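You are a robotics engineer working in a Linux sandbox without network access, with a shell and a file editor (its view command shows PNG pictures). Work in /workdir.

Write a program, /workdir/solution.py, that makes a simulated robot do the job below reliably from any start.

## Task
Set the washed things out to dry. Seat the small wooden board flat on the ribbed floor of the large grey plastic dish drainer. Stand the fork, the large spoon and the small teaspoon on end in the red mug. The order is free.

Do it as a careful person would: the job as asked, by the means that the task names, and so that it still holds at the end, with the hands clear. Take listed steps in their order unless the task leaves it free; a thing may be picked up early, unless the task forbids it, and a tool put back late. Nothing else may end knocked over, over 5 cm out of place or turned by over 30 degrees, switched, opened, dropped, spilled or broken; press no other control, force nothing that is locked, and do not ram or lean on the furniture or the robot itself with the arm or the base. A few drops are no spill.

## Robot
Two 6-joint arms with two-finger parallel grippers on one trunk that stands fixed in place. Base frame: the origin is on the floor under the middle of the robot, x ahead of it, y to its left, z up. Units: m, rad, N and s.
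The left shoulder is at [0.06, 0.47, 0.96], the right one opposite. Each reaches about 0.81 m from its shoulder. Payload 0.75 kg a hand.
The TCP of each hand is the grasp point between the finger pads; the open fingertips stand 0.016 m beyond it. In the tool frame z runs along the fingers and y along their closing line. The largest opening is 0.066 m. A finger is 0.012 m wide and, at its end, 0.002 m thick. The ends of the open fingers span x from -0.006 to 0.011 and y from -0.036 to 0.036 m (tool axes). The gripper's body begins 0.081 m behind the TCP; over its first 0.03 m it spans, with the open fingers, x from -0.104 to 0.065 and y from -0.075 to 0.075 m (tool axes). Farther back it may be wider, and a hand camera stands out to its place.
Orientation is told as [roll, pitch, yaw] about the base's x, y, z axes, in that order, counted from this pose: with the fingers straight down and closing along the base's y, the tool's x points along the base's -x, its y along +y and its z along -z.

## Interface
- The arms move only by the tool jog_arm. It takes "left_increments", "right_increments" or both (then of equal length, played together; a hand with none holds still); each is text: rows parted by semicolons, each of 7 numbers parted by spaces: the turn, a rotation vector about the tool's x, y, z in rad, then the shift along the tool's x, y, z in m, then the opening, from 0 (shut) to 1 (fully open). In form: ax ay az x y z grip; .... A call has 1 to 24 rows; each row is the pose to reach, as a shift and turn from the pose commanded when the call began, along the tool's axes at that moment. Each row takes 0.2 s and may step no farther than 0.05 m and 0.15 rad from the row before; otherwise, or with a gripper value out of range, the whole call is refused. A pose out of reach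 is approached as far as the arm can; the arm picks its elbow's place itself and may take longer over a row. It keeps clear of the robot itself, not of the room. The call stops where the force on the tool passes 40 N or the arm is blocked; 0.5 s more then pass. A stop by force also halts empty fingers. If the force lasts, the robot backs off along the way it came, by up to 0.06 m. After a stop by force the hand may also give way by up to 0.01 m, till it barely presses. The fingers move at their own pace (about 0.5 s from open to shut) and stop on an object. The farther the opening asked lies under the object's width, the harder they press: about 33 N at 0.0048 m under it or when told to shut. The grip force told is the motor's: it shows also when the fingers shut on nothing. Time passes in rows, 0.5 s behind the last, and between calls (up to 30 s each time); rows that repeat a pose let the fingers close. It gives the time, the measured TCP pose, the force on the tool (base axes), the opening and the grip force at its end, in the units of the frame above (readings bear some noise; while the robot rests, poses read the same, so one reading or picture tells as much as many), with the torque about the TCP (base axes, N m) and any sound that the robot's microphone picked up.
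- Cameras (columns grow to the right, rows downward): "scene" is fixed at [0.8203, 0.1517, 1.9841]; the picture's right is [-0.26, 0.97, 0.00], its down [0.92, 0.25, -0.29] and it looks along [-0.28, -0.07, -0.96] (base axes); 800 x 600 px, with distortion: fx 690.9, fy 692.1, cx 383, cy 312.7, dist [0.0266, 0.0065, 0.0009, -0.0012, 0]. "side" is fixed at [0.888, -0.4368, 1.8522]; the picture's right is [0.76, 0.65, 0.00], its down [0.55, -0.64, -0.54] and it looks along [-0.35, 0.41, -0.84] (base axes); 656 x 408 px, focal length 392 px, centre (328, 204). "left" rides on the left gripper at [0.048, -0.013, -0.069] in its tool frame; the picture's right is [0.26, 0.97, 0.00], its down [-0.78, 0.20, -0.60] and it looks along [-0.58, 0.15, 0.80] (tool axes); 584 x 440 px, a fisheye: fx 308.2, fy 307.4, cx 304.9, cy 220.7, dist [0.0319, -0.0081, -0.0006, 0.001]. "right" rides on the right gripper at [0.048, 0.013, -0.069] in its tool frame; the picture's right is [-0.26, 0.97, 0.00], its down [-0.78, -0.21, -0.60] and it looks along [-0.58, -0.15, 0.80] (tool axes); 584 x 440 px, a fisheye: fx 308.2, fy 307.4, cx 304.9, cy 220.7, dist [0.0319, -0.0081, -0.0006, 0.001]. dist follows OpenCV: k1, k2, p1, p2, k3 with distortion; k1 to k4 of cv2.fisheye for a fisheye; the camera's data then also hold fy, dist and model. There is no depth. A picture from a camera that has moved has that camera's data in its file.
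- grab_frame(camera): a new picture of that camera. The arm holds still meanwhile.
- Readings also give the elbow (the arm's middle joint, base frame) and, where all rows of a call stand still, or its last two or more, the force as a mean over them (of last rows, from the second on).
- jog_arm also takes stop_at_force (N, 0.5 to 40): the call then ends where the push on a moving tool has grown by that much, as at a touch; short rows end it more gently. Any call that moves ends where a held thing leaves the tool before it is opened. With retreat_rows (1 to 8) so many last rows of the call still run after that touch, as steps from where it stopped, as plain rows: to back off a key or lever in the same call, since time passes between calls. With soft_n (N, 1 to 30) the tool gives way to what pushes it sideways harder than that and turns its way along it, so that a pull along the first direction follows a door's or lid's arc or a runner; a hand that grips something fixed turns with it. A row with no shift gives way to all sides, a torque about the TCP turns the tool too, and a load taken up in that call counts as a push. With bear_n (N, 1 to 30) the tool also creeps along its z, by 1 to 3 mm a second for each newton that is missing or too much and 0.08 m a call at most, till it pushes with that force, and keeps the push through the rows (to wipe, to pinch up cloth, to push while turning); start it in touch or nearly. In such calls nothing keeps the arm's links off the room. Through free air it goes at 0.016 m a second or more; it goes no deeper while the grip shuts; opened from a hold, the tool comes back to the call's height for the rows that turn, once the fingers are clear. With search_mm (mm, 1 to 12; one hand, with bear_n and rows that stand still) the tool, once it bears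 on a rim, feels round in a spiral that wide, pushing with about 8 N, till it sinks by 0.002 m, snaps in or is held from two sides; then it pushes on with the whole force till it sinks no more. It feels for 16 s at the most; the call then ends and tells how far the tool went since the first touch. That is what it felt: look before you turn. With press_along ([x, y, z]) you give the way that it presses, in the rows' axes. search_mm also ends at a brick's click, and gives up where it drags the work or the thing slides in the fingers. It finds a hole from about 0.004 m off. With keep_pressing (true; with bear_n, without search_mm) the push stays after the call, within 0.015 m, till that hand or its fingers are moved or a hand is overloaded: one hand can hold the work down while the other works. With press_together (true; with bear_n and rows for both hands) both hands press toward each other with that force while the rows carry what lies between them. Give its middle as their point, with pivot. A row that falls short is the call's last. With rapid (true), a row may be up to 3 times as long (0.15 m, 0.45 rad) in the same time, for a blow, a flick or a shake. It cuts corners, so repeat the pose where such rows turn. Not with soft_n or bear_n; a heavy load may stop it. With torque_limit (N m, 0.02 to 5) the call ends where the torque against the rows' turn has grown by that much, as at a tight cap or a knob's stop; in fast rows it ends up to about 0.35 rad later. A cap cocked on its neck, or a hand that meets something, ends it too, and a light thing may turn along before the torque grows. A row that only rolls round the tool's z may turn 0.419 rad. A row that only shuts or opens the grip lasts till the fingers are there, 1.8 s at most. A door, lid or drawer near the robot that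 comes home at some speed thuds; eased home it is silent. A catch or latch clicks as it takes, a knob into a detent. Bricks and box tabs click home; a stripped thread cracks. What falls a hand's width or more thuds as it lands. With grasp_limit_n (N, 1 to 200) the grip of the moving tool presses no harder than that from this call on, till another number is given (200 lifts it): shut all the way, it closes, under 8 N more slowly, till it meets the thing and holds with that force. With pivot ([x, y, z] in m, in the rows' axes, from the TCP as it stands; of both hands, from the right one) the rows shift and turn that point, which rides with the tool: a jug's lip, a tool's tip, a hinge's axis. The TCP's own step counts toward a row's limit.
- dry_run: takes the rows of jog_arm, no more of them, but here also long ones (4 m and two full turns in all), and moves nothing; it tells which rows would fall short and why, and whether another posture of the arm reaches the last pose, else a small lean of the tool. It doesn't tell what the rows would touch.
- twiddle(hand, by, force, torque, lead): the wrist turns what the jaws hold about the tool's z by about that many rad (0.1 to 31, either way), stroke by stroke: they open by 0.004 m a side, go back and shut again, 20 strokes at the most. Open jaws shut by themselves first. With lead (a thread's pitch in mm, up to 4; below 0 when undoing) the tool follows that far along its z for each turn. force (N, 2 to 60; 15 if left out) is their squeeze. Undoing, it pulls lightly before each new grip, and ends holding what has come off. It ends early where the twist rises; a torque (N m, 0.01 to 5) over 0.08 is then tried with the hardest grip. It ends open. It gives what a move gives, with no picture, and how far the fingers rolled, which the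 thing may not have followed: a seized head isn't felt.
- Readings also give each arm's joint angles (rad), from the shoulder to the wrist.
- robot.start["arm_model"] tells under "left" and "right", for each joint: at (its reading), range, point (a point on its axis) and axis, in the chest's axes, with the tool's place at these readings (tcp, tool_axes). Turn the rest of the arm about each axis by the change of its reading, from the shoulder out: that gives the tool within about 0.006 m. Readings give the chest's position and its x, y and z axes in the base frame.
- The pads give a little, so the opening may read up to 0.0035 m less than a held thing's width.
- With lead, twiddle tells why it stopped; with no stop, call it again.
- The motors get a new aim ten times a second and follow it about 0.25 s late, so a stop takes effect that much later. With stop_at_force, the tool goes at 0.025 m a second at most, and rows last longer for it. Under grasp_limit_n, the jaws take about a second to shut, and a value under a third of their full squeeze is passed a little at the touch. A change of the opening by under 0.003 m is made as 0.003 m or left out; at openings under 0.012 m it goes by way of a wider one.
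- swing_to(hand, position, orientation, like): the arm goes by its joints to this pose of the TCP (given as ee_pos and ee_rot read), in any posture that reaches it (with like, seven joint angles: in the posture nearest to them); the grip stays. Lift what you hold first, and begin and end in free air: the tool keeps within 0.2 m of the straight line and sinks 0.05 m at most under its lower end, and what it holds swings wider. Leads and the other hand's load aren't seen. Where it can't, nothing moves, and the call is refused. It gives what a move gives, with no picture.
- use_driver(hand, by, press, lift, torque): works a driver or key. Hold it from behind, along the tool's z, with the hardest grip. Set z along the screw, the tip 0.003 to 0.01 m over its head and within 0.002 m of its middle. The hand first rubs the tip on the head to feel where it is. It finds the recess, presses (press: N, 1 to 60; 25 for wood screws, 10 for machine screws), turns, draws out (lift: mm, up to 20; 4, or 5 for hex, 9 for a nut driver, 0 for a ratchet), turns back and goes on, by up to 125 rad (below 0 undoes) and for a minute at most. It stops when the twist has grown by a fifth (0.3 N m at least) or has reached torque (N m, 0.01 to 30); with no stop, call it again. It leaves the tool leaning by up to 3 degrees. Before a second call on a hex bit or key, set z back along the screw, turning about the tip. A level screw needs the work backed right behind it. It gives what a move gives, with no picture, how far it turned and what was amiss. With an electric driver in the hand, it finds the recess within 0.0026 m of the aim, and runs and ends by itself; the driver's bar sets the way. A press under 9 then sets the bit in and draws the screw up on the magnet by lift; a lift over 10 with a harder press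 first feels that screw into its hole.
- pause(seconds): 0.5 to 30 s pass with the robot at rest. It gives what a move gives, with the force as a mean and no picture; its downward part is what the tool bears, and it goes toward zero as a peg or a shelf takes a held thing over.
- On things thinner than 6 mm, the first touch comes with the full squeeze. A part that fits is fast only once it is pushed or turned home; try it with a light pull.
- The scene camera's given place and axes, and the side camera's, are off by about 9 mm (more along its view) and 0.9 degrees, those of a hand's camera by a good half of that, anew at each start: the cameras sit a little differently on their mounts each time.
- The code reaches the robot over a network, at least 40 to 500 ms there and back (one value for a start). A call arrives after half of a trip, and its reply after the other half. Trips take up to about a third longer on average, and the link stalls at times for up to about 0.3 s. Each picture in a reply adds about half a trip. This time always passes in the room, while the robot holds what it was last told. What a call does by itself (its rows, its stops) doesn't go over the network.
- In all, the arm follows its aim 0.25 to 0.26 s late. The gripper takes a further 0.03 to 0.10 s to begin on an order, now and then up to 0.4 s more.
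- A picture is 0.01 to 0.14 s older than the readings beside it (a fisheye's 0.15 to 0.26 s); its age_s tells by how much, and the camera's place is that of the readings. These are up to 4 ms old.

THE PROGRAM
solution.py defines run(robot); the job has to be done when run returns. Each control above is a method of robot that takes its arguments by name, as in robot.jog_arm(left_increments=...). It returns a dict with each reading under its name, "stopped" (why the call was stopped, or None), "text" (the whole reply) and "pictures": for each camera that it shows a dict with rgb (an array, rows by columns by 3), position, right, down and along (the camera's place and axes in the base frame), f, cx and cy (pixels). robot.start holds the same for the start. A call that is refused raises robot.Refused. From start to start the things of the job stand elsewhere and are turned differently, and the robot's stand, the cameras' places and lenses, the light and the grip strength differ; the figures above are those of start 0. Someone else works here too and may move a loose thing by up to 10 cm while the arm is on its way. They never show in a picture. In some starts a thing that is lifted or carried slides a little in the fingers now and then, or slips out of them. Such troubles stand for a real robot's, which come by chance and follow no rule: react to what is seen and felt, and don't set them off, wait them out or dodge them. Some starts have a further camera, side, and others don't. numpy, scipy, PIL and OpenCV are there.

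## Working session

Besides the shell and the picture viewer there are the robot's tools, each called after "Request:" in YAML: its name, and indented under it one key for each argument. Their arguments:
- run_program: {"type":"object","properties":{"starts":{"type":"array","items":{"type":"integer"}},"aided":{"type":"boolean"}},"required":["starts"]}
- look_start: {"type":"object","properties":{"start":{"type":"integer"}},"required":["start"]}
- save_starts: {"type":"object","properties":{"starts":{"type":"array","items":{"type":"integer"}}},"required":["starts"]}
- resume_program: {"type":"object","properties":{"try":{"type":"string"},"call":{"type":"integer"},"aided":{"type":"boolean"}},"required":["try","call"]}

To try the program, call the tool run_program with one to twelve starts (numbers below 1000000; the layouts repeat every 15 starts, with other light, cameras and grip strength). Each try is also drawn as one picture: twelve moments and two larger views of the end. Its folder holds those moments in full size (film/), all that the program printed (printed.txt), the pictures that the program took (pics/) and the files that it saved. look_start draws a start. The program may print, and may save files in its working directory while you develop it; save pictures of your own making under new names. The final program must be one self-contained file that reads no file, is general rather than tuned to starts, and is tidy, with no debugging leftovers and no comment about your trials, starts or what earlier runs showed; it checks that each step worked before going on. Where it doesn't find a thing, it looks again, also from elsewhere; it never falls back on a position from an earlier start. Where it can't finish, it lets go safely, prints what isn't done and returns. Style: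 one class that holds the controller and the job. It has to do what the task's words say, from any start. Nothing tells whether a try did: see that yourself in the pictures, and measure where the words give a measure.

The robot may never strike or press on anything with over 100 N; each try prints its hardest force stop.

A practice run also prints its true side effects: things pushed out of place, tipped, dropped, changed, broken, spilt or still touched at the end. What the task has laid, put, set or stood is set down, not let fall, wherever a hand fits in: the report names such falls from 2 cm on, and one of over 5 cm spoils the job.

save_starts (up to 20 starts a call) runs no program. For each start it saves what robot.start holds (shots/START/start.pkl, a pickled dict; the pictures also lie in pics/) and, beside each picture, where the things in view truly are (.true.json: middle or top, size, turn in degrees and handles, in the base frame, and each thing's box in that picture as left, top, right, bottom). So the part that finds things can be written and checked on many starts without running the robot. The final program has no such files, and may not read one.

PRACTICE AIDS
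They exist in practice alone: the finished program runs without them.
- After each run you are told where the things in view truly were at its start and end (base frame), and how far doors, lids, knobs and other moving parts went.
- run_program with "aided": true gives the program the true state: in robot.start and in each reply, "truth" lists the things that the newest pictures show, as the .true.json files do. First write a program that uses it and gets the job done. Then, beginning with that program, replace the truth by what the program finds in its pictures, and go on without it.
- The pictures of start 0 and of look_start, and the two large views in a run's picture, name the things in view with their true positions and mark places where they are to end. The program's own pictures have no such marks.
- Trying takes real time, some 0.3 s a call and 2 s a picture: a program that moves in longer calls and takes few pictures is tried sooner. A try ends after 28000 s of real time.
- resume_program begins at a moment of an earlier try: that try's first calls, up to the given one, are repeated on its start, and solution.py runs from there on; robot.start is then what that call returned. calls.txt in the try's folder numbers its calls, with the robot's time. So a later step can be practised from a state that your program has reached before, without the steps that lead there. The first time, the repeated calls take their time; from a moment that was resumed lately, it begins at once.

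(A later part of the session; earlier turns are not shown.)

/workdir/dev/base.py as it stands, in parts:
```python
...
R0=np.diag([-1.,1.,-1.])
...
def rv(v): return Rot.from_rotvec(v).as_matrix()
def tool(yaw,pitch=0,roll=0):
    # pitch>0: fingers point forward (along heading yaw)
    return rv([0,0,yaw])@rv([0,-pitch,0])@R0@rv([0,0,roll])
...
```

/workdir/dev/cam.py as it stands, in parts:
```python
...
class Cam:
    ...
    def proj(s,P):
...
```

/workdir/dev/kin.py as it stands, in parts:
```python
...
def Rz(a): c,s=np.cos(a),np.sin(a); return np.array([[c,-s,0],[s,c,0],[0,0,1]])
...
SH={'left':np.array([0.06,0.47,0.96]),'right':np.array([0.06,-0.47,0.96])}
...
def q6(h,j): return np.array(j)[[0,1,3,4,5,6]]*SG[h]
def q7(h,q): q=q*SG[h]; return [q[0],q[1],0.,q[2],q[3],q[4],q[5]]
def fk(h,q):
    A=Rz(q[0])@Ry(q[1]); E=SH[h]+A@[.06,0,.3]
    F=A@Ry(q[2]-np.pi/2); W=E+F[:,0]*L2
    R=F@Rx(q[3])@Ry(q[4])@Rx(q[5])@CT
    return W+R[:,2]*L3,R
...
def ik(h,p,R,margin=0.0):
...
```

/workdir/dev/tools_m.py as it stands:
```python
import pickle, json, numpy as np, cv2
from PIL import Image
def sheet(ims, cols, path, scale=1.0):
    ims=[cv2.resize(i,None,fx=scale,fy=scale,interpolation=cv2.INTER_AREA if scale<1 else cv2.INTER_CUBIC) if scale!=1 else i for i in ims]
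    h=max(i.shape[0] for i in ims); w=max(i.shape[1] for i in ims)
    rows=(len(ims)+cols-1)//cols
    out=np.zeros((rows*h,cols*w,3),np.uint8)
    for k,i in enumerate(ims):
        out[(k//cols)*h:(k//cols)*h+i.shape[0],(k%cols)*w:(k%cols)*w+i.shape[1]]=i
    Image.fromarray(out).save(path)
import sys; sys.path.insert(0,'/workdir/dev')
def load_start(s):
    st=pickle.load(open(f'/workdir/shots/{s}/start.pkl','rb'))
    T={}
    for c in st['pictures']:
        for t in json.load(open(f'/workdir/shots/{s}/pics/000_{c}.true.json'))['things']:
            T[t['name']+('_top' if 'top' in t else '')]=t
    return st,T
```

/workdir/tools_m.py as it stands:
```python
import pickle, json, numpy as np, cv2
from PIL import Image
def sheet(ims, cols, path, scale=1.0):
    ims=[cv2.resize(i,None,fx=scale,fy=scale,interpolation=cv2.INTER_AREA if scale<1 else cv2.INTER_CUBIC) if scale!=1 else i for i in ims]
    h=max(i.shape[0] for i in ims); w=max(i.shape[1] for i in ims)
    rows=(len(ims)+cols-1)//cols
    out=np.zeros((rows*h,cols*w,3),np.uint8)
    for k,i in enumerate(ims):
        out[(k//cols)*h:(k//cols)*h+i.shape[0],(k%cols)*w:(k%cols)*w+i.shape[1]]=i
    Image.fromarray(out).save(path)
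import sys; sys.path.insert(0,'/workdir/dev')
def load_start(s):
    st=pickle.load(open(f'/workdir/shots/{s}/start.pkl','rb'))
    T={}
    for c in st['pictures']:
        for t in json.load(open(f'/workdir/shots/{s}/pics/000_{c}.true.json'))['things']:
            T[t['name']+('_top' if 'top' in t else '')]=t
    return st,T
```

View /tmp/a.png

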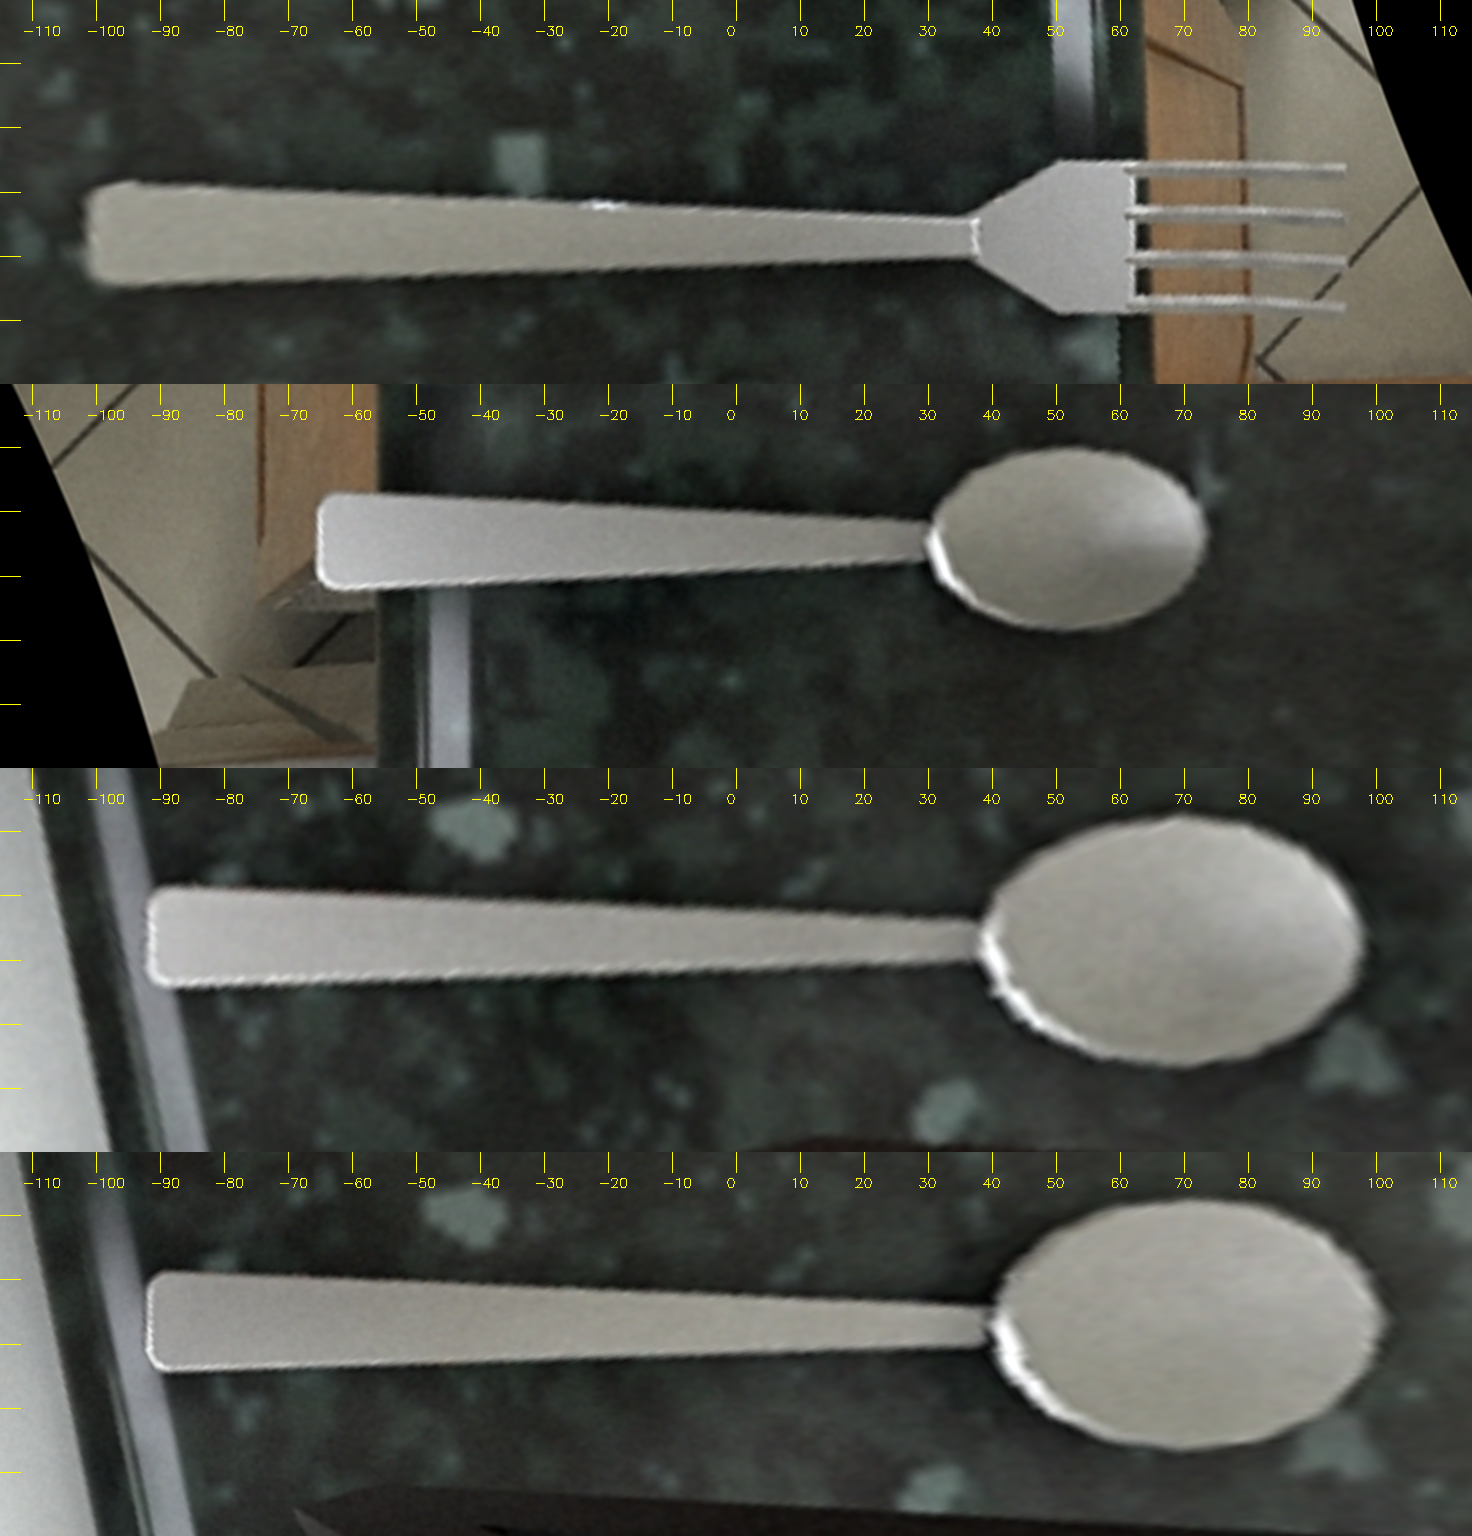

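```bash
cd /workdir
cat > dev/mot.py <<'E'
import numpy as np, pickle, cv2
from scipy.spatial.transform import Rotation as Rot
LAG_LO=np.array([-0.002,0.008,-0.003,-0.004,-0.002,-0.006]); LAG_HI=np.array([0.002,0.042,0.012,0.004,0.008,0.006])
def euler(R):
    M=R@R0.T; yaw=np.arctan2(M[1,0],M[0,0]); N=Rz(-yaw)@M
    return [float(np.arctan2(-N[1,2],N[1,1])),float(np.arctan2(-N[2,0],N[0,0])),float(yaw)]
def near(h,p,R,q0):
    qs=ik(h,p,R)
    return min(qs,key=lambda q:np.abs(q-q0).sum()) if qs else None
class Mo:
    def __init__(s,robot):
        s.r=robot; s.now=robot.start; s.log=[('start',{},robot.start)]
        s.off={h:np.zeros(6) for h in SH}; s.grip={h:1.0 for h in SH}; s.cmd={}; s.n=0
    def call(s,name,**k):
        o=getattr(s.r,name)(**k); s.log.append((name,k,o))
        if 'left_ee_pos' in o: s.now=o
        if o['stopped']: print('STOP',o['stopped'])
        return o
    def save(s): pickle.dump(s.log,open('log.pkl','wb'))
    def q(s,h): return q6(h,s.now[h+'_joint angles'])+s.off[h]
    def pose(s,h): return fk(h,s.q(h))
    def swing(s,h,q):
        d=np.clip((q-s.q(h))/0.01,-1,1); c=q-s.off[h]-((LAG_LO+LAG_HI)/2-d*(LAG_HI-LAG_LO)/2)
        p,R=fk(h,c)
        s.call('swing_to',hand=h,position=p.tolist(),orientation=euler(R),like=list(map(float,q7(h,c)))); s.cmd[h]=c
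    def follow(s,h,path,grip=None,step=0.025,hold=1,**k):
        if h not in s.cmd: s.swing(h,s.q(h))
        if grip is not None: s.grip[h]=grip
        q=s.q(h); c=s.cmd[h]; lag=q-s.off[h]-c
        small=np.abs(path[-1]-q)<0.05
        lo=np.where(small,np.minimum(lag,LAG_LO),LAG_LO); hi=np.where(small,np.maximum(lag,LAG_HI),LAG_HI)
        cs=[c]
        for nxt in path:
            (a,A),(b,B)=fk(h,q),fk(h,nxt)
            n=int(np.ceil(max(np.linalg.norm(a-b)/step,np.abs(nxt-q).max()/(step*4),1e-6)))
            d=(nxt-q)/n
            for i in range(n):
                q=q+d; lag=lag+(np.where(d>0,lo,hi)-lag)*np.minimum(1,np.abs(d)/0.01)
                new=q-s.off[h]-lag; (a,A),(b,B)=fk(h,cs[-1]),fk(h,new)
                m=int(max(np.linalg.norm(a-b)/0.04,Rot.from_matrix(A.T@B).magnitude()/0.13))+1
                cs+=list(np.linspace(cs[-1],new,m+1)[1:])
        cs+=[cs[-1]]*hold
        for i in range(0,len(cs)-1,24):
            p0,A=fk(h,cs[i]); part=cs[i+1:i+25]
            rows=';'.join(' '.join('%.5f'%x for x in [*Rot.from_matrix(A.T@R).as_rotvec(),*(A.T@(p-p0)),s.grip[h]]) for p,R in (fk(h,c) for c in part))
            o=s.call('jog_arm',**{h+'_increments':rows},**k); s.cmd[h]=part[-1]
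            if o['stopped']:
                del s.cmd[h]; return False
        return True
    def line(s,h,p,R=None,**k):
        p0,A=s.pose(h); R=A if R is None else R; p=np.array(p,float)
        w=Rot.from_matrix(A.T@R).as_rotvec(); st=k.get('step',0.025)
        n=int(max(np.linalg.norm(p-p0)/st,np.linalg.norm(w)/(3*st)))+1
        q=s.q(h); path=[]
        for i in range(1,n+1):
            q=near(h,p0+(p-p0)*i/n,A@rv(w*i/n),q)
            if q is None: print('NO IK',p); return False
            path.append(q)
        return s.follow(h,path,**k)
    def settle(s,h,p,R,tol=0.002,**k):
        for i in range(4):
            s.line(h,p,R,**k); e=s.pose(h)[0]-p
            print('   settle',np.round(e*1000,1),np.round(np.degrees(Rot.from_matrix(s.pose(h)[1]@R.T).as_rotvec()),1))
            if np.linalg.norm(e)<tol: break
    def setgrip(s,h,g,n=3,**k):
        s.grip[h]=g
        return s.call('jog_arm',**{h+'_increments':';'.join(['0 0 0 0 0 0 %.3f'%g]*n)},**k)
    def touch(s,h,p,R,zmin,dz=0.004):
        p=np.array(p,float)
        while True:
            z=s.now[h+'_ee_pos'][2]; p[2]=s.pose(h)[0][2]-dz
            if p[2]<zmin: return False
            s.line(h,p,R,hold=0); mv=z-s.now[h+'_ee_pos'][2]
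            print('   touch',s.now[h+'_ee_pos'],'%.1f'%(mv*1000),s.now[h+'_contact_force'],np.round(s.q(h)-s.off[h]-s.cmd[h],3))
            if mv<0.0006: return True
    def pic(s,c):
        o=s.call('grab_frame',camera=c); s.th={t['name']:t for t in o.get('truth',[]) if 'centre' in t}; return o['pictures'][c]
    def show(s,*names):
        s.pic('side'); 
        for n in names:
            t=s.th.get(n); print('   TRUTH',n,t and {k:v for k,v in t.items() if k not in('name','box','size')})
E
cat dev/base.py dev/kin.py dev/mot.py > solution.py; cat >> solution.py <<'E'
def run(robot):
    m=Mo(robot)
    try: job(m)
    finally: m.save()
def job(m):
    h='right'; m.off[h]=np.radians([-0.1,0.1,-0.1,0.8,-0.4,2.3]); m.off['left']=np.radians([1,-.1,.2,-1.6,1.4,3])
    m.line(h,[0.33,-0.2,1.08],tool(0))
    q=[q for q in ik('left',[0.33,0.0,1.17],tool(-np.pi/2,np.pi/2-0.63)) if abs(q[3])<1.6][0]
    m.swing('left',q); m.pic('left')
    m.line(h,[0.33,-0.2,1.08],tool(np.pi/2)); m.pic('left')
    m.setgrip(h,0); m.pic('left'); m.line(h,[0.33,-0.2,1.08],tool(-np.pi/2)); m.pic('left')
    m.swing('left',ik('left',[0.35,0.47,1.15],tool(0))[0])
    # thickness of the fork's handle
    P=np.array([0.585,-0.4357,0.95]); R=tool(0.035)
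    m.line(h,P+[0,0,0.05],R); m.settle(h,P,R); m.touch(h,P,R,0.9); m.pic(h)
    m.line(h,P,R); m.setgrip(h,0.5)
    P=np.array([0.519-0.0975+0.195-0.115,-0.4386,0.95]); R=tool(0.035,0.5)
    m.settle(h,P,R); m.pic(h); m.touch(h,P,R,0.9)
    o=m.setgrip(h,0); print(o['right_width'],o['right_gripper_force'],o['right_ee_pos']); m.pic(h); m.show('fork')
    m.line(h,P+[0,0,0.1],R); print(m.now['right_width']); m.pic(h); m.show('fork'); m.pic('scene')
E
```

```text
(no output)
```

Request:
run_program:
  starts: [0]
  aided: true

```text
start 0: the program ran to its end; ended at 61 s after 45 calls; force stops 0; side effects: none; picture: runs/005_start0/film.png
truly, at the start (base frame, m): small board middle [0.521, 0.016, 0.904], turned 6.0 degrees; plastic dish drainer top [0.702, 0.315, 0.92], turned -96.0 degrees; teaspoon middle [0.51, -0.32, 0.904], turned -90.0 degrees; fork middle [0.519, -0.438, 0.904], turned 92.0 degrees; dessert spoon middle [0.555, -0.104, 0.904], turned -78.0 degrees; mug middle [0.539, -0.226, 0.946], turned -109.0 degrees; dishwasher power button middle [0.404, -0.225, 0.776], slid to -0.0 (shut 0.0, open 0.003); dishwasher start button middle [0.407, -0.18, 0.753], slid to -0.0 (shut 0.0, open 0.003); dishwasher half load button middle [0.409, -0.142, 0.753], slid to -0.0 (shut 0.0, open 0.003); dishwasher cancel button middle [0.412, -0.105, 0.753], slid to -0.0 (shut 0.0, open 0.003); plastic dish drainer middle [0.732, 0.312, 0.949], turned -96.0 degrees; draining mat middle [0.755, 0.46, 0.906], turned -92.0 degrees; drip towel middle [0.755, 0.46, 0.902], turned -92.0 degrees; wire dish rack middle [0.732, 0.668, 0.948], turned -96.0 degrees; dishwasher programme dial middle [0.414, 0.02, 0.772], turned to -0.0 degrees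 (shut 0.0, open 120.0)
truly, at the end (base frame, m): small board middle [0.521, 0.016, 0.904], turned 6.0 degrees; plastic dish drainer top [0.702, 0.315, 0.92], turned -96.0 degrees; teaspoon middle [0.51, -0.32, 0.904], turned -90.0 degrees; mug top [0.545, -0.21, 0.905], turned -109.0 degrees; fork middle [0.521, -0.437, 0.904], turned 96.0 degrees; dessert spoon middle [0.555, -0.104, 0.904], turned -78.0 degrees; mug middle [0.539, -0.226, 0.946], turned -109.0 degrees; dishwasher power button middle [0.404, -0.225, 0.776], slid to -0.0 (shut 0.0, open 0.003); sports bottle middle [0.546, -0.785, 1.001], turned 150.0 degrees; sports bottle cap middle [0.546, -0.785, 1.106], turned 150.0 degrees; dishwasher start button middle [0.407, -0.18, 0.753], slid to -0.0 (shut 0.0, open 0.003); sports bottle middle [0.487, -0.821, 1.001], turned -145.0 degrees; sports bottle cap middle [0.487, -0.821, 1.106], turned -145.0 degrees; dishwasher half load button middle [0.409, -0.142, 0.753], slid to -0.0 (shut 0.0, open 0.003); drink bottle middle [0.426, -0.858, 1.011], turned -150.0 degrees; mixer bottle middle [0.347, -0.838, 1.056], turned -152.0 degrees
truly, parts that move: dishwasher power button slides from 0 (shut) to 3 (open) mm: -0 at the start, -0 to -0 on the way, -0 at the end; dishwasher start button slides from 0 (shut) to 3 (open) mm: -0 at the start, -0 to -0 on the way, -0 at the end; dishwasher half load button slides from 0 (shut) to 3 (open) mm: -0 at the start, -0 to -0 on the way, -0 at the end; dishwasher cancel button slides from 0 (shut) to 3 (open) mm: -0 at the start, -0 to -0 on the way, -0 at the end; dishwasher programme dial turns from 0 (shut) to 120 (open) degrees: -0 at the start, -0 to -0 on the way, -0 at the end
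NO IK [ 0.33 -0.2   1.08]
   settle [ 0.8 -0.6 -1.2] [ 0.1 -0.1 -0.3]
   touch [0.5847, -0.4385, 0.9466] 3.3 [13.4, 0.2, 5.8] [-0.003  0.029 -0.007  0.     0.005  0.003]
   touch [0.5833, -0.4374, 0.9413] 5.3 [14.6, 0.5, 4.8] [-0.002  0.028 -0.002  0.     0.003  0.003]
   touch [0.5835, -0.4373, 0.9371] 4.2 [12.6, 0.2, 4.5] [-0.001  0.021 -0.     0.     0.001  0.003]
   touch [0.5836, -0.4374, 0.9362] 0.9 [-10.3, -0.7, -0.5] [ 0.     0.012 -0.006  0.     0.006  0.003]
   touch [0.5826, -0.4372, 0.932] 4.2 [4.0, 0.5, 5.1] [0.002 0.006 0.003 0.    0.001 0.002]
   touch [0.5826, -0.4376, 0.9266] 5.4 [-12.0, 0.4, 0.7] [ 0.003  0.011 -0.001  0.     0.011  0.002]
   touch [0.5844, -0.4378, 0.9236] 3.0 [9.3, 0.5, 4.5] [ 0.004  0.017 -0.01  -0.002  0.014  0.002]
   touch [0.5836, -0.438, 0.9211] 2.5 [19.4, 2.8, 11.8] [ 0.003  0.015 -0.012 -0.002  0.012 -0.   ]
   touch [0.5836, -0.438, 0.9212] -0.1 [18.6, 2.6, 15.9] [ 0.001  0.004 -0.007 -0.002  0.005 -0.003]
   settle [0.6 0.2 3.6] [-0.1 -0.6  0.1]
   settle [-0.6  0.3  2.8] [-0.  -0.5  0. ]
   settle [-1.3  0.4 -1.1] [ 0.   0.3 -0. ]
   touch [0.5005, -0.4404, 0.9461] 2.3 [1.7, 1.3, 6.7] [-0.     0.006 -0.002  0.002  0.008 -0.003]
   touch [0.4999, -0.4404, 0.943] 3.1 [3.6, -0.3, 6.6] [-0.004  0.005 -0.003  0.01   0.005 -0.014]
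   touch [0.4998, -0.4406, 0.9388] 4.2 [2.9, -1.2, 6.8] [-0.007  0.005 -0.002  0.014  0.002 -0.016]
   touch [0.5001, -0.4393, 0.9347] 4.1 [0.3, -1.4, 4.5] [-0.004  0.006 -0.004  0.006  0.004 -0.004]
   touch [0.5001, -0.438, 0.9318] 2.9 [2.4, 1.6, 6.7] [ 0.002  0.006 -0.006 -0.011  0.006  0.013]
   touch [0.4986, -0.4388, 0.928] 3.8 [2.6, 0.7, 7.7] [-0.     0.003  0.     0.001  0.005 -0.003]
   touch [0.5005, -0.4405, 0.9235] 4.5 [0.0, -1.5, 6.6] [-0.001  0.005 -0.001 -0.002  0.005  0.004]
   touch [0.4991, -0.4399, 0.9197] 3.8 [2.9, -0.1, 6.9] [-0.002  0.002  0.    -0.006  0.005  0.007]
   touch [0.4999, -0.4398, 0.9179] 1.8 [-1.9, -0.3, 11.7] [-0.003 -0.002 -0.001 -0.007  0.009  0.007]
   touch [0.5002, -0.4397, 0.9177] 0.2 [-3.8, -1.3, 18.2] [-0.004 -0.01  -0.004 -0.009  0.011  0.005]
0.0128 32.9 [0.5017, -0.4401, 0.9179]
   TRUTH fork {'centre': [0.52, -0.44, 0.905], 'yaw': 92.0, 'tilt': 1, 'foot_top_z': [0.9, 0.909]}
STOP stopped in row 6 (right hand): the held thing left the tool; the commanded pose is now the measured one
0.0
   TRUTH fork {'centre': [0.521, -0.437, 0.904], 'yaw': 96.0, 'tilt': 0, 'foot_top_z': [0.9, 0.908]}
```

```bash
cd /workdir; python3 -c "
from tools_m import *
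L=pickle.load(open('runs/005_start0/log.pkl','rb'))
ims=[list(o['pictures'].values())[0]['rgb'] for n,k,o in L if n=='grab_frame']
print([k['camera'] for n,k,o in L if n=='grab_frame'])
g=lambda i:(255*(i/255)**0.6).astype(np.uint8)
sheet([g(ims[i]) for i in (0,1,2,4,6,8)],3,'/tmp/a.png',1.1)
for n,k,o in L[-8:]:
    if n=='jog_arm': print(k,o['right_ee_pos'],o['t'])
"
```

```text
['left', 'left', 'left', 'left', 'right', 'right', 'right', 'side', 'right', 'side', 'scene']
{'right_increments': '-0.00137 0.00417 0.00096 0.00240 0.00063 0.00350 0.50000'} [0.5002, -0.4397, 0.9177] 53.5
{'right_increments': '0 0 0 0 0 0 0.000;0 0 0 0 0 0 0.000;0 0 0 0 0 0 0.000'} [0.5017, -0.4401, 0.9179] 55.2
{'right_increments': '0.00110 -0.02993 0.00240 -0.01449 -0.00067 -0.02015 0.00000;0.00197 -0.05986 0.00483 -0.02779 -0.00132 -0.04128 0.00000;0.00319 -0.05733 0.00791 -0.03700 -0.00189 -0.06144 0.00000;0.00449 -0.05480 0.01070 -0.04619 -0.00247 -0.08158 0.00000;0.00583 -0.05228 0.01334 -0.05537 -0.00306 -0.10172 0.00000;0.00720 -0.04976 0.01591 -0.06453 -0.00365 -0.12184 0.00000;0.00858 -0.04724 0.01845 -0.07369 -0.00425 -0.14196 0.00000;0.00858 -0.04724 0.01845 -0.07369 -0.00425 -0.14196 0.00000'} [0.4986, -0.4376, 1.0208] 58.8
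```

View /tmp/a.png

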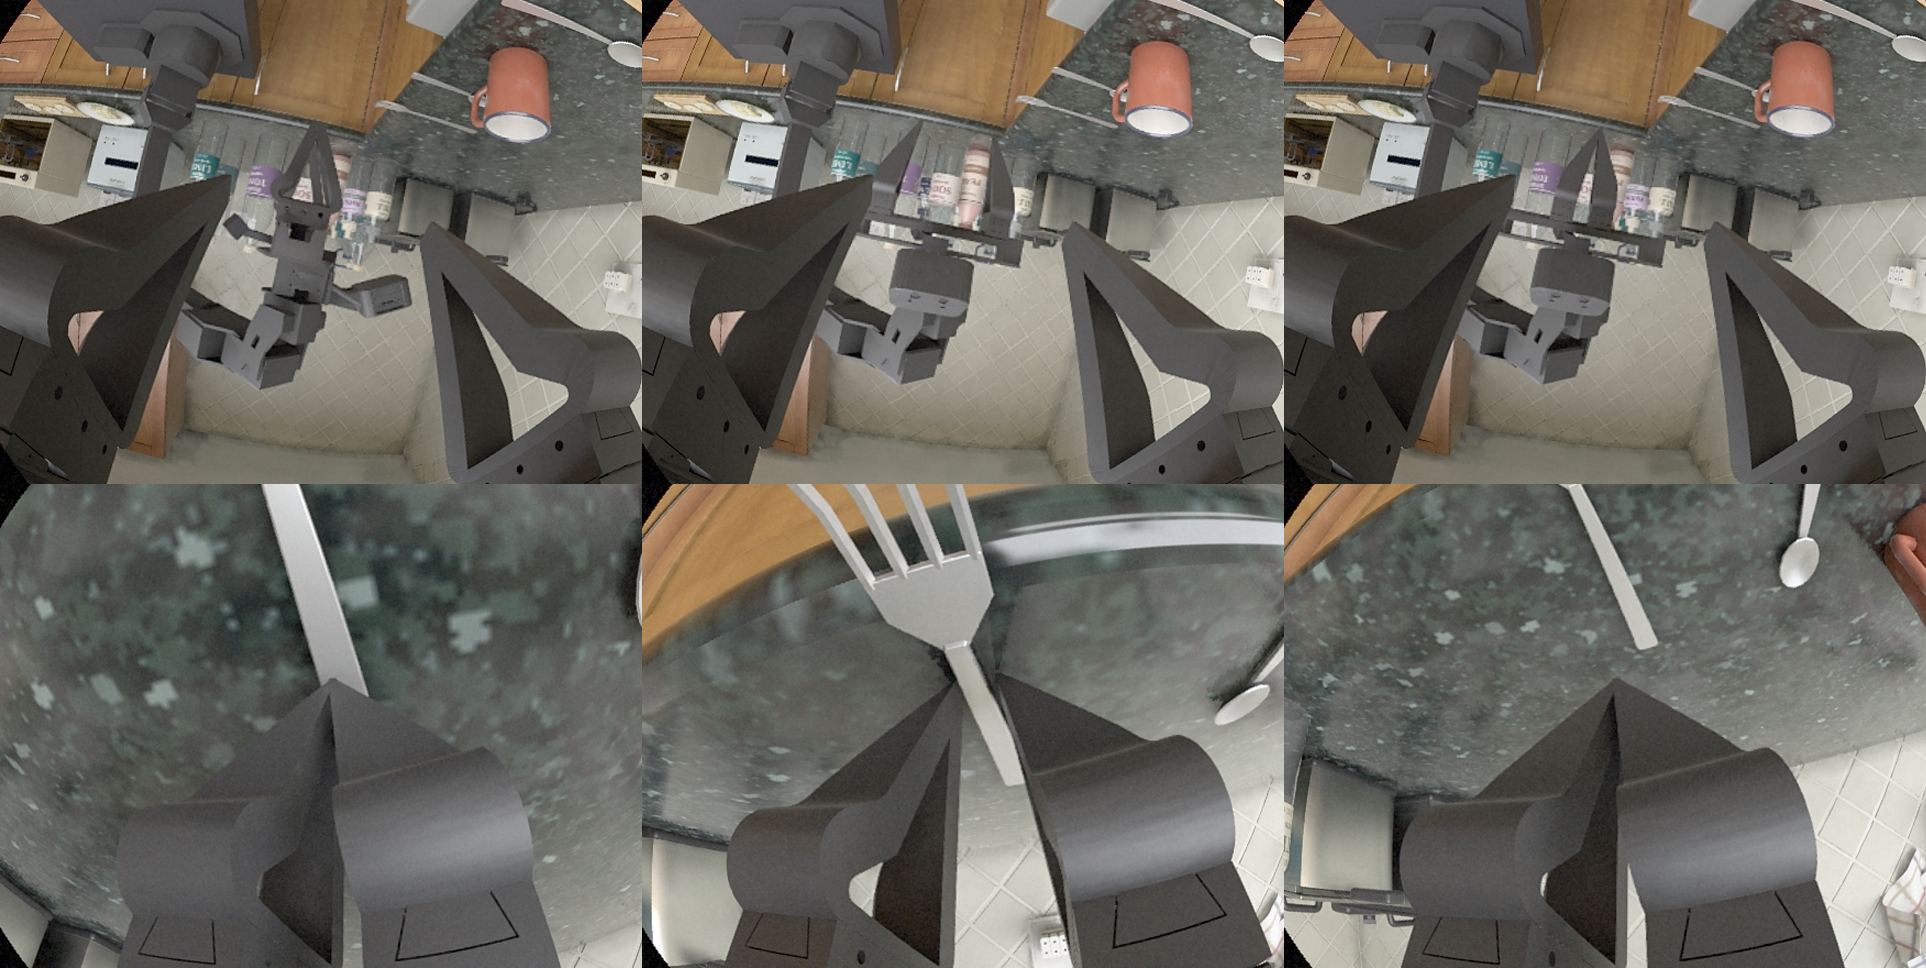

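```bash
cd /workdir
python3 - <<'E'
from tools_m import *
from cam import *
from kin import *
from base import rv
L=pickle.load(open('runs/005_start0/log.pkl','rb'))
off={'right':np.radians([-0.1,0.1,-0.1,0.8,-0.4,2.3]),'left':np.radians([1,-.1,.2,-1.6,1.4,3])}
ims=[];cnt=0
for n,k,o in L:
    if 'left_ee_pos' in o: last=o
    if n=='grab_frame' and k['camera']=='left':
        c=Cam(o['pictures']['left']); q=q6('left',last['left_joint angles']); p,R=fk('left',q); p2,R2=fk('left',q+off['left'])
        c.p=p2+R2@(R.T@(c.p-p)+np.array([8.5,-1,-6.7])/1000); c.R=R2@R.T@c.R
        p,R=fk('right',q6('right',last['right_joint angles'])+off['right'])
        ax=R[:,0] if cnt==0 else R[:,1]
        if cnt<2:
            res=0.0004; U,Z=np.meshgrid(np.arange(-0.14,0.14,res),np.arange(-0.26,0.04,res))
            uv=c.proj(p+U[...,None]*ax+Z[...,None]*R[:,2]).astype(np.float32)
            im=cv2.remap((255*(c.rgb/255)**0.6).astype(np.uint8),uv[...,0],uv[...,1],cv2.INTER_CUBIC)
            for s in range(-140,141,20):
                x=int((s/1000+.14)/res); cv2.line(im,(x,0),(x,750),(255,255,0) if s else (255,0,0),1) if s%40==0 else 0; cv2.putText(im,str(s),(x+2,12),0,0.4,(255,255,0),1)
            for s in range(-240,41,40):
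                y=int((s/1000+.26)/res); cv2.line(im,(0,y),(700,y),(255,255,0),1); cv2.putText(im,str(s),(2,y-2),0,0.4,(255,255,0),1)
            ims.append(im); print(R.T@(c.p-p))
        cnt+=1
sheet(ims,2,'/tmp/a.png')
E
cat dev/base.py dev/kin.py dev/mot.py > solution.py; cat >> solution.py <<'E'
def run(robot):
    m=Mo(robot)
    try: job(m)
    finally: m.save()
def job(m):
    h='right'; m.off[h]=np.radians([-0.1,0.1,-0.1,0.8,-0.4,2.3])
    m.line(h,[0.5,-0.44,1.05],tool(0),grip=0.5)
    import io,contextlib
    for tilt,lim,s in [(0,200,0.11),(0.25,200,0.11),(0.5,200,0.11),(0.5,12,0.11),(-0.3,200,0.11),(0,12,0.11),(0,200,0.06),(0.5,200,0.06)]:
        m.pic(h); m.pic('scene'); t=m.th['fork']; a=np.radians(t['yaw']-90); u=np.array([np.cos(a),np.sin(a),0])
        R=tool(a,tilt); tip=np.array(t['centre'])+u*(0.0975-s); tip[2]=0.93
        P=tip-R@[0.003,0,0.016]
        with contextlib.redirect_stdout(io.StringIO()):
            m.settle(h,P,R,grip=0.5); m.touch(h,P,R,0.9)
        z=m.now['right_ee_pos'][2]
        o=m.setgrip(h,0,grasp_limit_n=lim); print('CASE',tilt,lim,s,'z',z,'w',o['right_width'],o['right_gripper_force'],o['right_ee_pos'][2])
        p=m.pose(h)[0]
        ok=m.line(h,p+[0,0,0.015],R,step=0.004); print('   w',m.now['right_width'],m.now['right_ee_pos'][2]); m.show('fork')
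        if ok and m.now['right_width']>0.003:
            ok=m.line(h,p+[0,0,0.03],R); m.call('pause',seconds=5); print('   w',m.now['right_width'],m.now['right_ee_pos'][2]); m.show('fork'); m.pic(h)
            m.line(h,p+[0,0,0.002],R,step=0.005)
        m.setgrip(h,0.5); m.line(h,p+[0,0,0.05],R)
E
```

```text
[ 0.01157193  0.29637427 -0.08606142]
[-0.29474368  0.01147568 -0.08653857]
```

View /tmp/a.png

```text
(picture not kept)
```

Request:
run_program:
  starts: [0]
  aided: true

```text
start 0: the program ran to its end; ended at 231 s after 161 calls; force stops 0; side effects: none; picture: runs/006_start0/film.png
truly, at the start (base frame, m): small board middle [0.521, 0.016, 0.904], turned 6.0 degrees; plastic dish drainer top [0.702, 0.315, 0.92], turned -96.0 degrees; teaspoon middle [0.51, -0.32, 0.904], turned -90.0 degrees; fork middle [0.519, -0.438, 0.904], turned 92.0 degrees; dessert spoon middle [0.555, -0.104, 0.904], turned -78.0 degrees; mug middle [0.539, -0.226, 0.946], turned -109.0 degrees; dishwasher power button middle [0.404, -0.225, 0.776], slid to -0.0 (shut 0.0, open 0.003); dishwasher start button middle [0.407, -0.18, 0.753], slid to -0.0 (shut 0.0, open 0.003); dishwasher half load button middle [0.409, -0.142, 0.753], slid to -0.0 (shut 0.0, open 0.003); dishwasher cancel button middle [0.412, -0.105, 0.753], slid to -0.0 (shut 0.0, open 0.003); plastic dish drainer middle [0.732, 0.312, 0.949], turned -96.0 degrees; draining mat middle [0.755, 0.46, 0.906], turned -92.0 degrees; drip towel middle [0.755, 0.46, 0.902], turned -92.0 degrees; wire dish rack middle [0.732, 0.668, 0.948], turned -96.0 degrees; dishwasher programme dial middle [0.414, 0.02, 0.772], turned to -0.0 degrees (shut 0.0, open 120.0)
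truly, at the end (base frame, m): small board middle [0.521, 0.016, 0.904], turned 6.0 degrees; plastic dish drainer top [0.702, 0.315, 0.92], turned -96.0 degrees; teaspoon middle [0.51, -0.32, 0.904], turned -90.0 degrees; fork middle [0.521, -0.452, 0.904], turned 89.0 degrees; dessert spoon middle [0.555, -0.104, 0.904], turned -78.0 degrees; mug middle [0.539, -0.226, 0.946], turned -109.0 degrees; sports bottle middle [0.546, -0.785, 1.001], turned 150.0 degrees; dishwasher power button middle [0.404, -0.225, 0.776], slid to -0.0 (shut 0.0, open 0.003); dishwasher start button middle [0.407, -0.18, 0.753], slid to -0.0 (shut 0.0, open 0.003); dishwasher half load button middle [0.409, -0.142, 0.753], slid to -0.0 (shut 0.0, open 0.003); plastic dish drainer middle [0.732, 0.312, 0.949], turned -96.0 degrees; draining mat middle [0.755, 0.46, 0.906], turned -92.0 degrees; drip towel middle [0.755, 0.46, 0.902], turned -92.0 degrees; wire dish rack middle [0.732, 0.668, 0.948], turned -96.0 degrees; dishwasher cancel button middle [0.412, -0.105, 0.753], slid to -0.0 (shut 0.0, open 0.003); mixer bottle middle [0.347, -0.838, 1.056], turned -152.0 degrees
truly, parts that move: dishwasher power button slides from 0 (shut) to 3 (open) mm: -0 at the start, -0 to -0 on the way, -0 at the end; dishwasher start button slides from 0 (shut) to 3 (open) mm: -0 at the start, -0 to -0 on the way, -0 at the end; dishwasher half load button slides from 0 (shut) to 3 (open) mm: -0 at the start, -0 to -0 on the way, -0 at the end; dishwasher cancel button slides from 0 (shut) to 3 (open) mm: -0 at the start, -0 to -0 on the way, -0 at the end; dishwasher programme dial turns from 0 (shut) to 120 (open) degrees: -0 at the start, -0 to -0 on the way, -0 at the end
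CASE 0 200 0.11 z 0.916 w 0.0128 33.0 0.916
   w 0.0128 0.9272
   TRUTH fork {'centre': [0.52, -0.44, 0.915], 'yaw': 91.0, 'tilt': 1, 'foot_top_z': [0.909, 0.921]}
   w 0.0128 0.9499
   TRUTH fork {'centre': [0.521, -0.44, 0.938], 'yaw': 92.0, 'tilt': 0, 'foot_top_z': [0.934, 0.942]}
CASE 0.25 200 0.11 z 0.9173 w 0.0128 33.0 0.9173
   w 0.0128 0.9281
   TRUTH fork {'centre': [0.519, -0.441, 0.915], 'yaw': 92.0, 'tilt': 1, 'foot_top_z': [0.909, 0.92]}
   w 0.0128 0.9514
   TRUTH fork {'centre': [0.521, -0.442, 0.938], 'yaw': 92.0, 'tilt': 1, 'foot_top_z': [0.934, 0.943]}
CASE 0.5 200 0.11 z 0.9462 w 0.0 25.9 0.9454
   w 0.0 0.9617
   TRUTH fork {'centre': [0.52, -0.443, 0.904], 'yaw': 92.0, 'tilt': 0, 'foot_top_z': [0.9, 0.908]}
CASE 0.5 12 0.11 z 0.9176 w 0.0134 9.5 0.9178
   w 0.0134 0.9337
   TRUTH fork {'centre': [0.519, -0.443, 0.92], 'yaw': 91.0, 'tilt': 0, 'foot_top_z': [0.916, 0.924]}
   w 0.0134 0.9542
   TRUTH fork {'centre': [0.519, -0.445, 0.941], 'yaw': 92.0, 'tilt': 1, 'foot_top_z': [0.936, 0.946]}
CASE -0.3 200 0.11 z 0.9162 w 0.0128 33.2 0.9163
   w 0.0128 0.9288
   TRUTH fork {'centre': [0.52, -0.448, 0.916], 'yaw': 91.0, 'tilt': 1, 'foot_top_z': [0.911, 0.921]}
   w 0.0128 0.9454
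   TRUTH fork {'centre': [0.518, -0.448, 0.933], 'yaw': 91.0, 'tilt': 1, 'foot_top_z': [0.928, 0.938]}
CASE 0 12 0.11 z 0.9466 w 0.0 0.1 0.946
   w 0.0 0.9576
   TRUTH fork {'centre': [0.52, -0.447, 0.904], 'yaw': 91.0, 'tilt': 0, 'foot_top_z': [0.9, 0.908]}
CASE 0 200 0.06 z 0.9157 w 0.0128 33.2 0.9158
   w 0.0128 0.9265
   TRUTH fork {'centre': [0.519, -0.449, 0.915], 'yaw': 90.0, 'tilt': 1, 'foot_top_z': [0.909, 0.921]}
   w 0.0128 0.9499
   TRUTH fork {'centre': [0.52, -0.449, 0.938], 'yaw': 90.0, 'tilt': 0, 'foot_top_z': [0.934, 0.942]}
CASE 0.5 200 0.06 z 0.9179 w 0.0128 33.1 0.9179
   w 0.0128 0.9327
   TRUTH fork {'centre': [0.521, -0.449, 0.919], 'yaw': 89.0, 'tilt': 0, 'foot_top_z': [0.915, 0.923]}
   w 0.0128 0.9508
   TRUTH fork {'centre': [0.521, -0.451, 0.937], 'yaw': 89.0, 'tilt': 0, 'foot_top_z': [0.933, 0.941]}
```

```bash
cd /workdir
cat dev/base.py dev/kin.py dev/mot.py > solution.py; cat >> solution.py <<'E'
def run(robot):
    m=Mo(robot)
    try: job(m)
    finally: m.save()
import io,contextlib
def grasp(m,name,L,tilt,s,headdown,lim=200):
    h='right'
    m.pic(h); m.pic('scene'); t=m.th[name]; a=np.radians(t['yaw']+(90 if headdown else -90)); u=np.array([np.cos(a),np.sin(a),0])
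    R=tool(a,tilt); tip=np.array(t['centre'])+u*(L/2-s); tip[2]=0.93
    P=tip-R@[0.004,0,0.016]
    with contextlib.redirect_stdout(io.StringIO()):
        m.line(h,P+[0,0,0.08],R,grip=0.5); m.settle(h,P,R)
        while m.touch(h,P,R,0.9) and m.now['right_ee_pos'][2]>0.924: pass
    z=m.now['right_ee_pos'][2]
    o=m.setgrip(h,0,grasp_limit_n=lim); print('CASE',name,tilt,lim,s,'z',z,'w',o['right_width'],o['right_gripper_force'],o['right_ee_pos'][2])
    p,R=m.pose(h); foot=np.array(t['centre'])+u*L/2; foot[2]=0.9025
    return p,R,R.T@(foot-p),R.T@u
def job(m):
    h='right'; m.off[h]=np.radians([-0.1,0.1,-0.1,0.8,-0.4,2.3])
    m.line(h,[0.5,-0.44,1.05],tool(0),grip=0.5)
    M=np.array([0.545,-0.21,0.905])
    for name,L,s,hd,az in [('teaspoon',0.135,0.115,True,0.5),('fork',0.195,0.12,False,1.2)]:
        for k in range(3):
            p,R,f,u=grasp(m,name,L,0.45,s,hd)
            m.line(h,p+[0,0,0.015],R,step=0.005)
            ok=m.line(h,p+[0,0,0.15],R); print('   w',m.now['right_width'],m.now['right_ee_pos'][2]); m.show(name)
            if m.now['right_width']>0.003: break
        m.pic(h); m.pic('scene')
        beta=0.2
        R=tool(az,np.pi/2-0.45-beta,0)@Rz(np.pi); R=tool(az,np.pi/2-0.45-beta,0)
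        # foot on the plate side of the hand: roll half a turn
        R=R@Rz(np.pi)
        foot=M+np.array([np.cos(az),np.sin(az),0])*0.012
        print('u',R@u)
        P=foot-R@f
        q=near(h,P+[0,0,0.15],R,m.q(h)); print(q,m.q(h))
        m.line(h,m.pose(h)[0]+[0,0,0.05]); m.follow(h,[q]); m.show(name)
        m.settle(h,P+[0,0,0.115],R); m.pic(h); m.pic('scene'); m.show(name)
        m.line(h,P+[0,0,0.02],R,step=0.01); m.pic(h)
        while m.touch(h,P,R,P[2]-0.012) and m.pose(h)[0][2]>P[2]+0.008: pass
        print('P',P); m.show(name,'mug'); m.setgrip(h,0.4); m.show(name); m.pic(h)
        m.line(h,m.pose(h)[0]-R[:,2]*0.07,R,step=0.01); m.show(name,'mug'); m.pic(h)
        m.line(h,m.pose(h)[0]+[0,0,0.07],R)
        m.follow(h,[ik(h,[0.48,-0.44,1.12],tool(0))[0]]); m.call('pause',seconds=5); m.show(name,'mug'); m.pic('scene')
E
```

```text
(no output)
```

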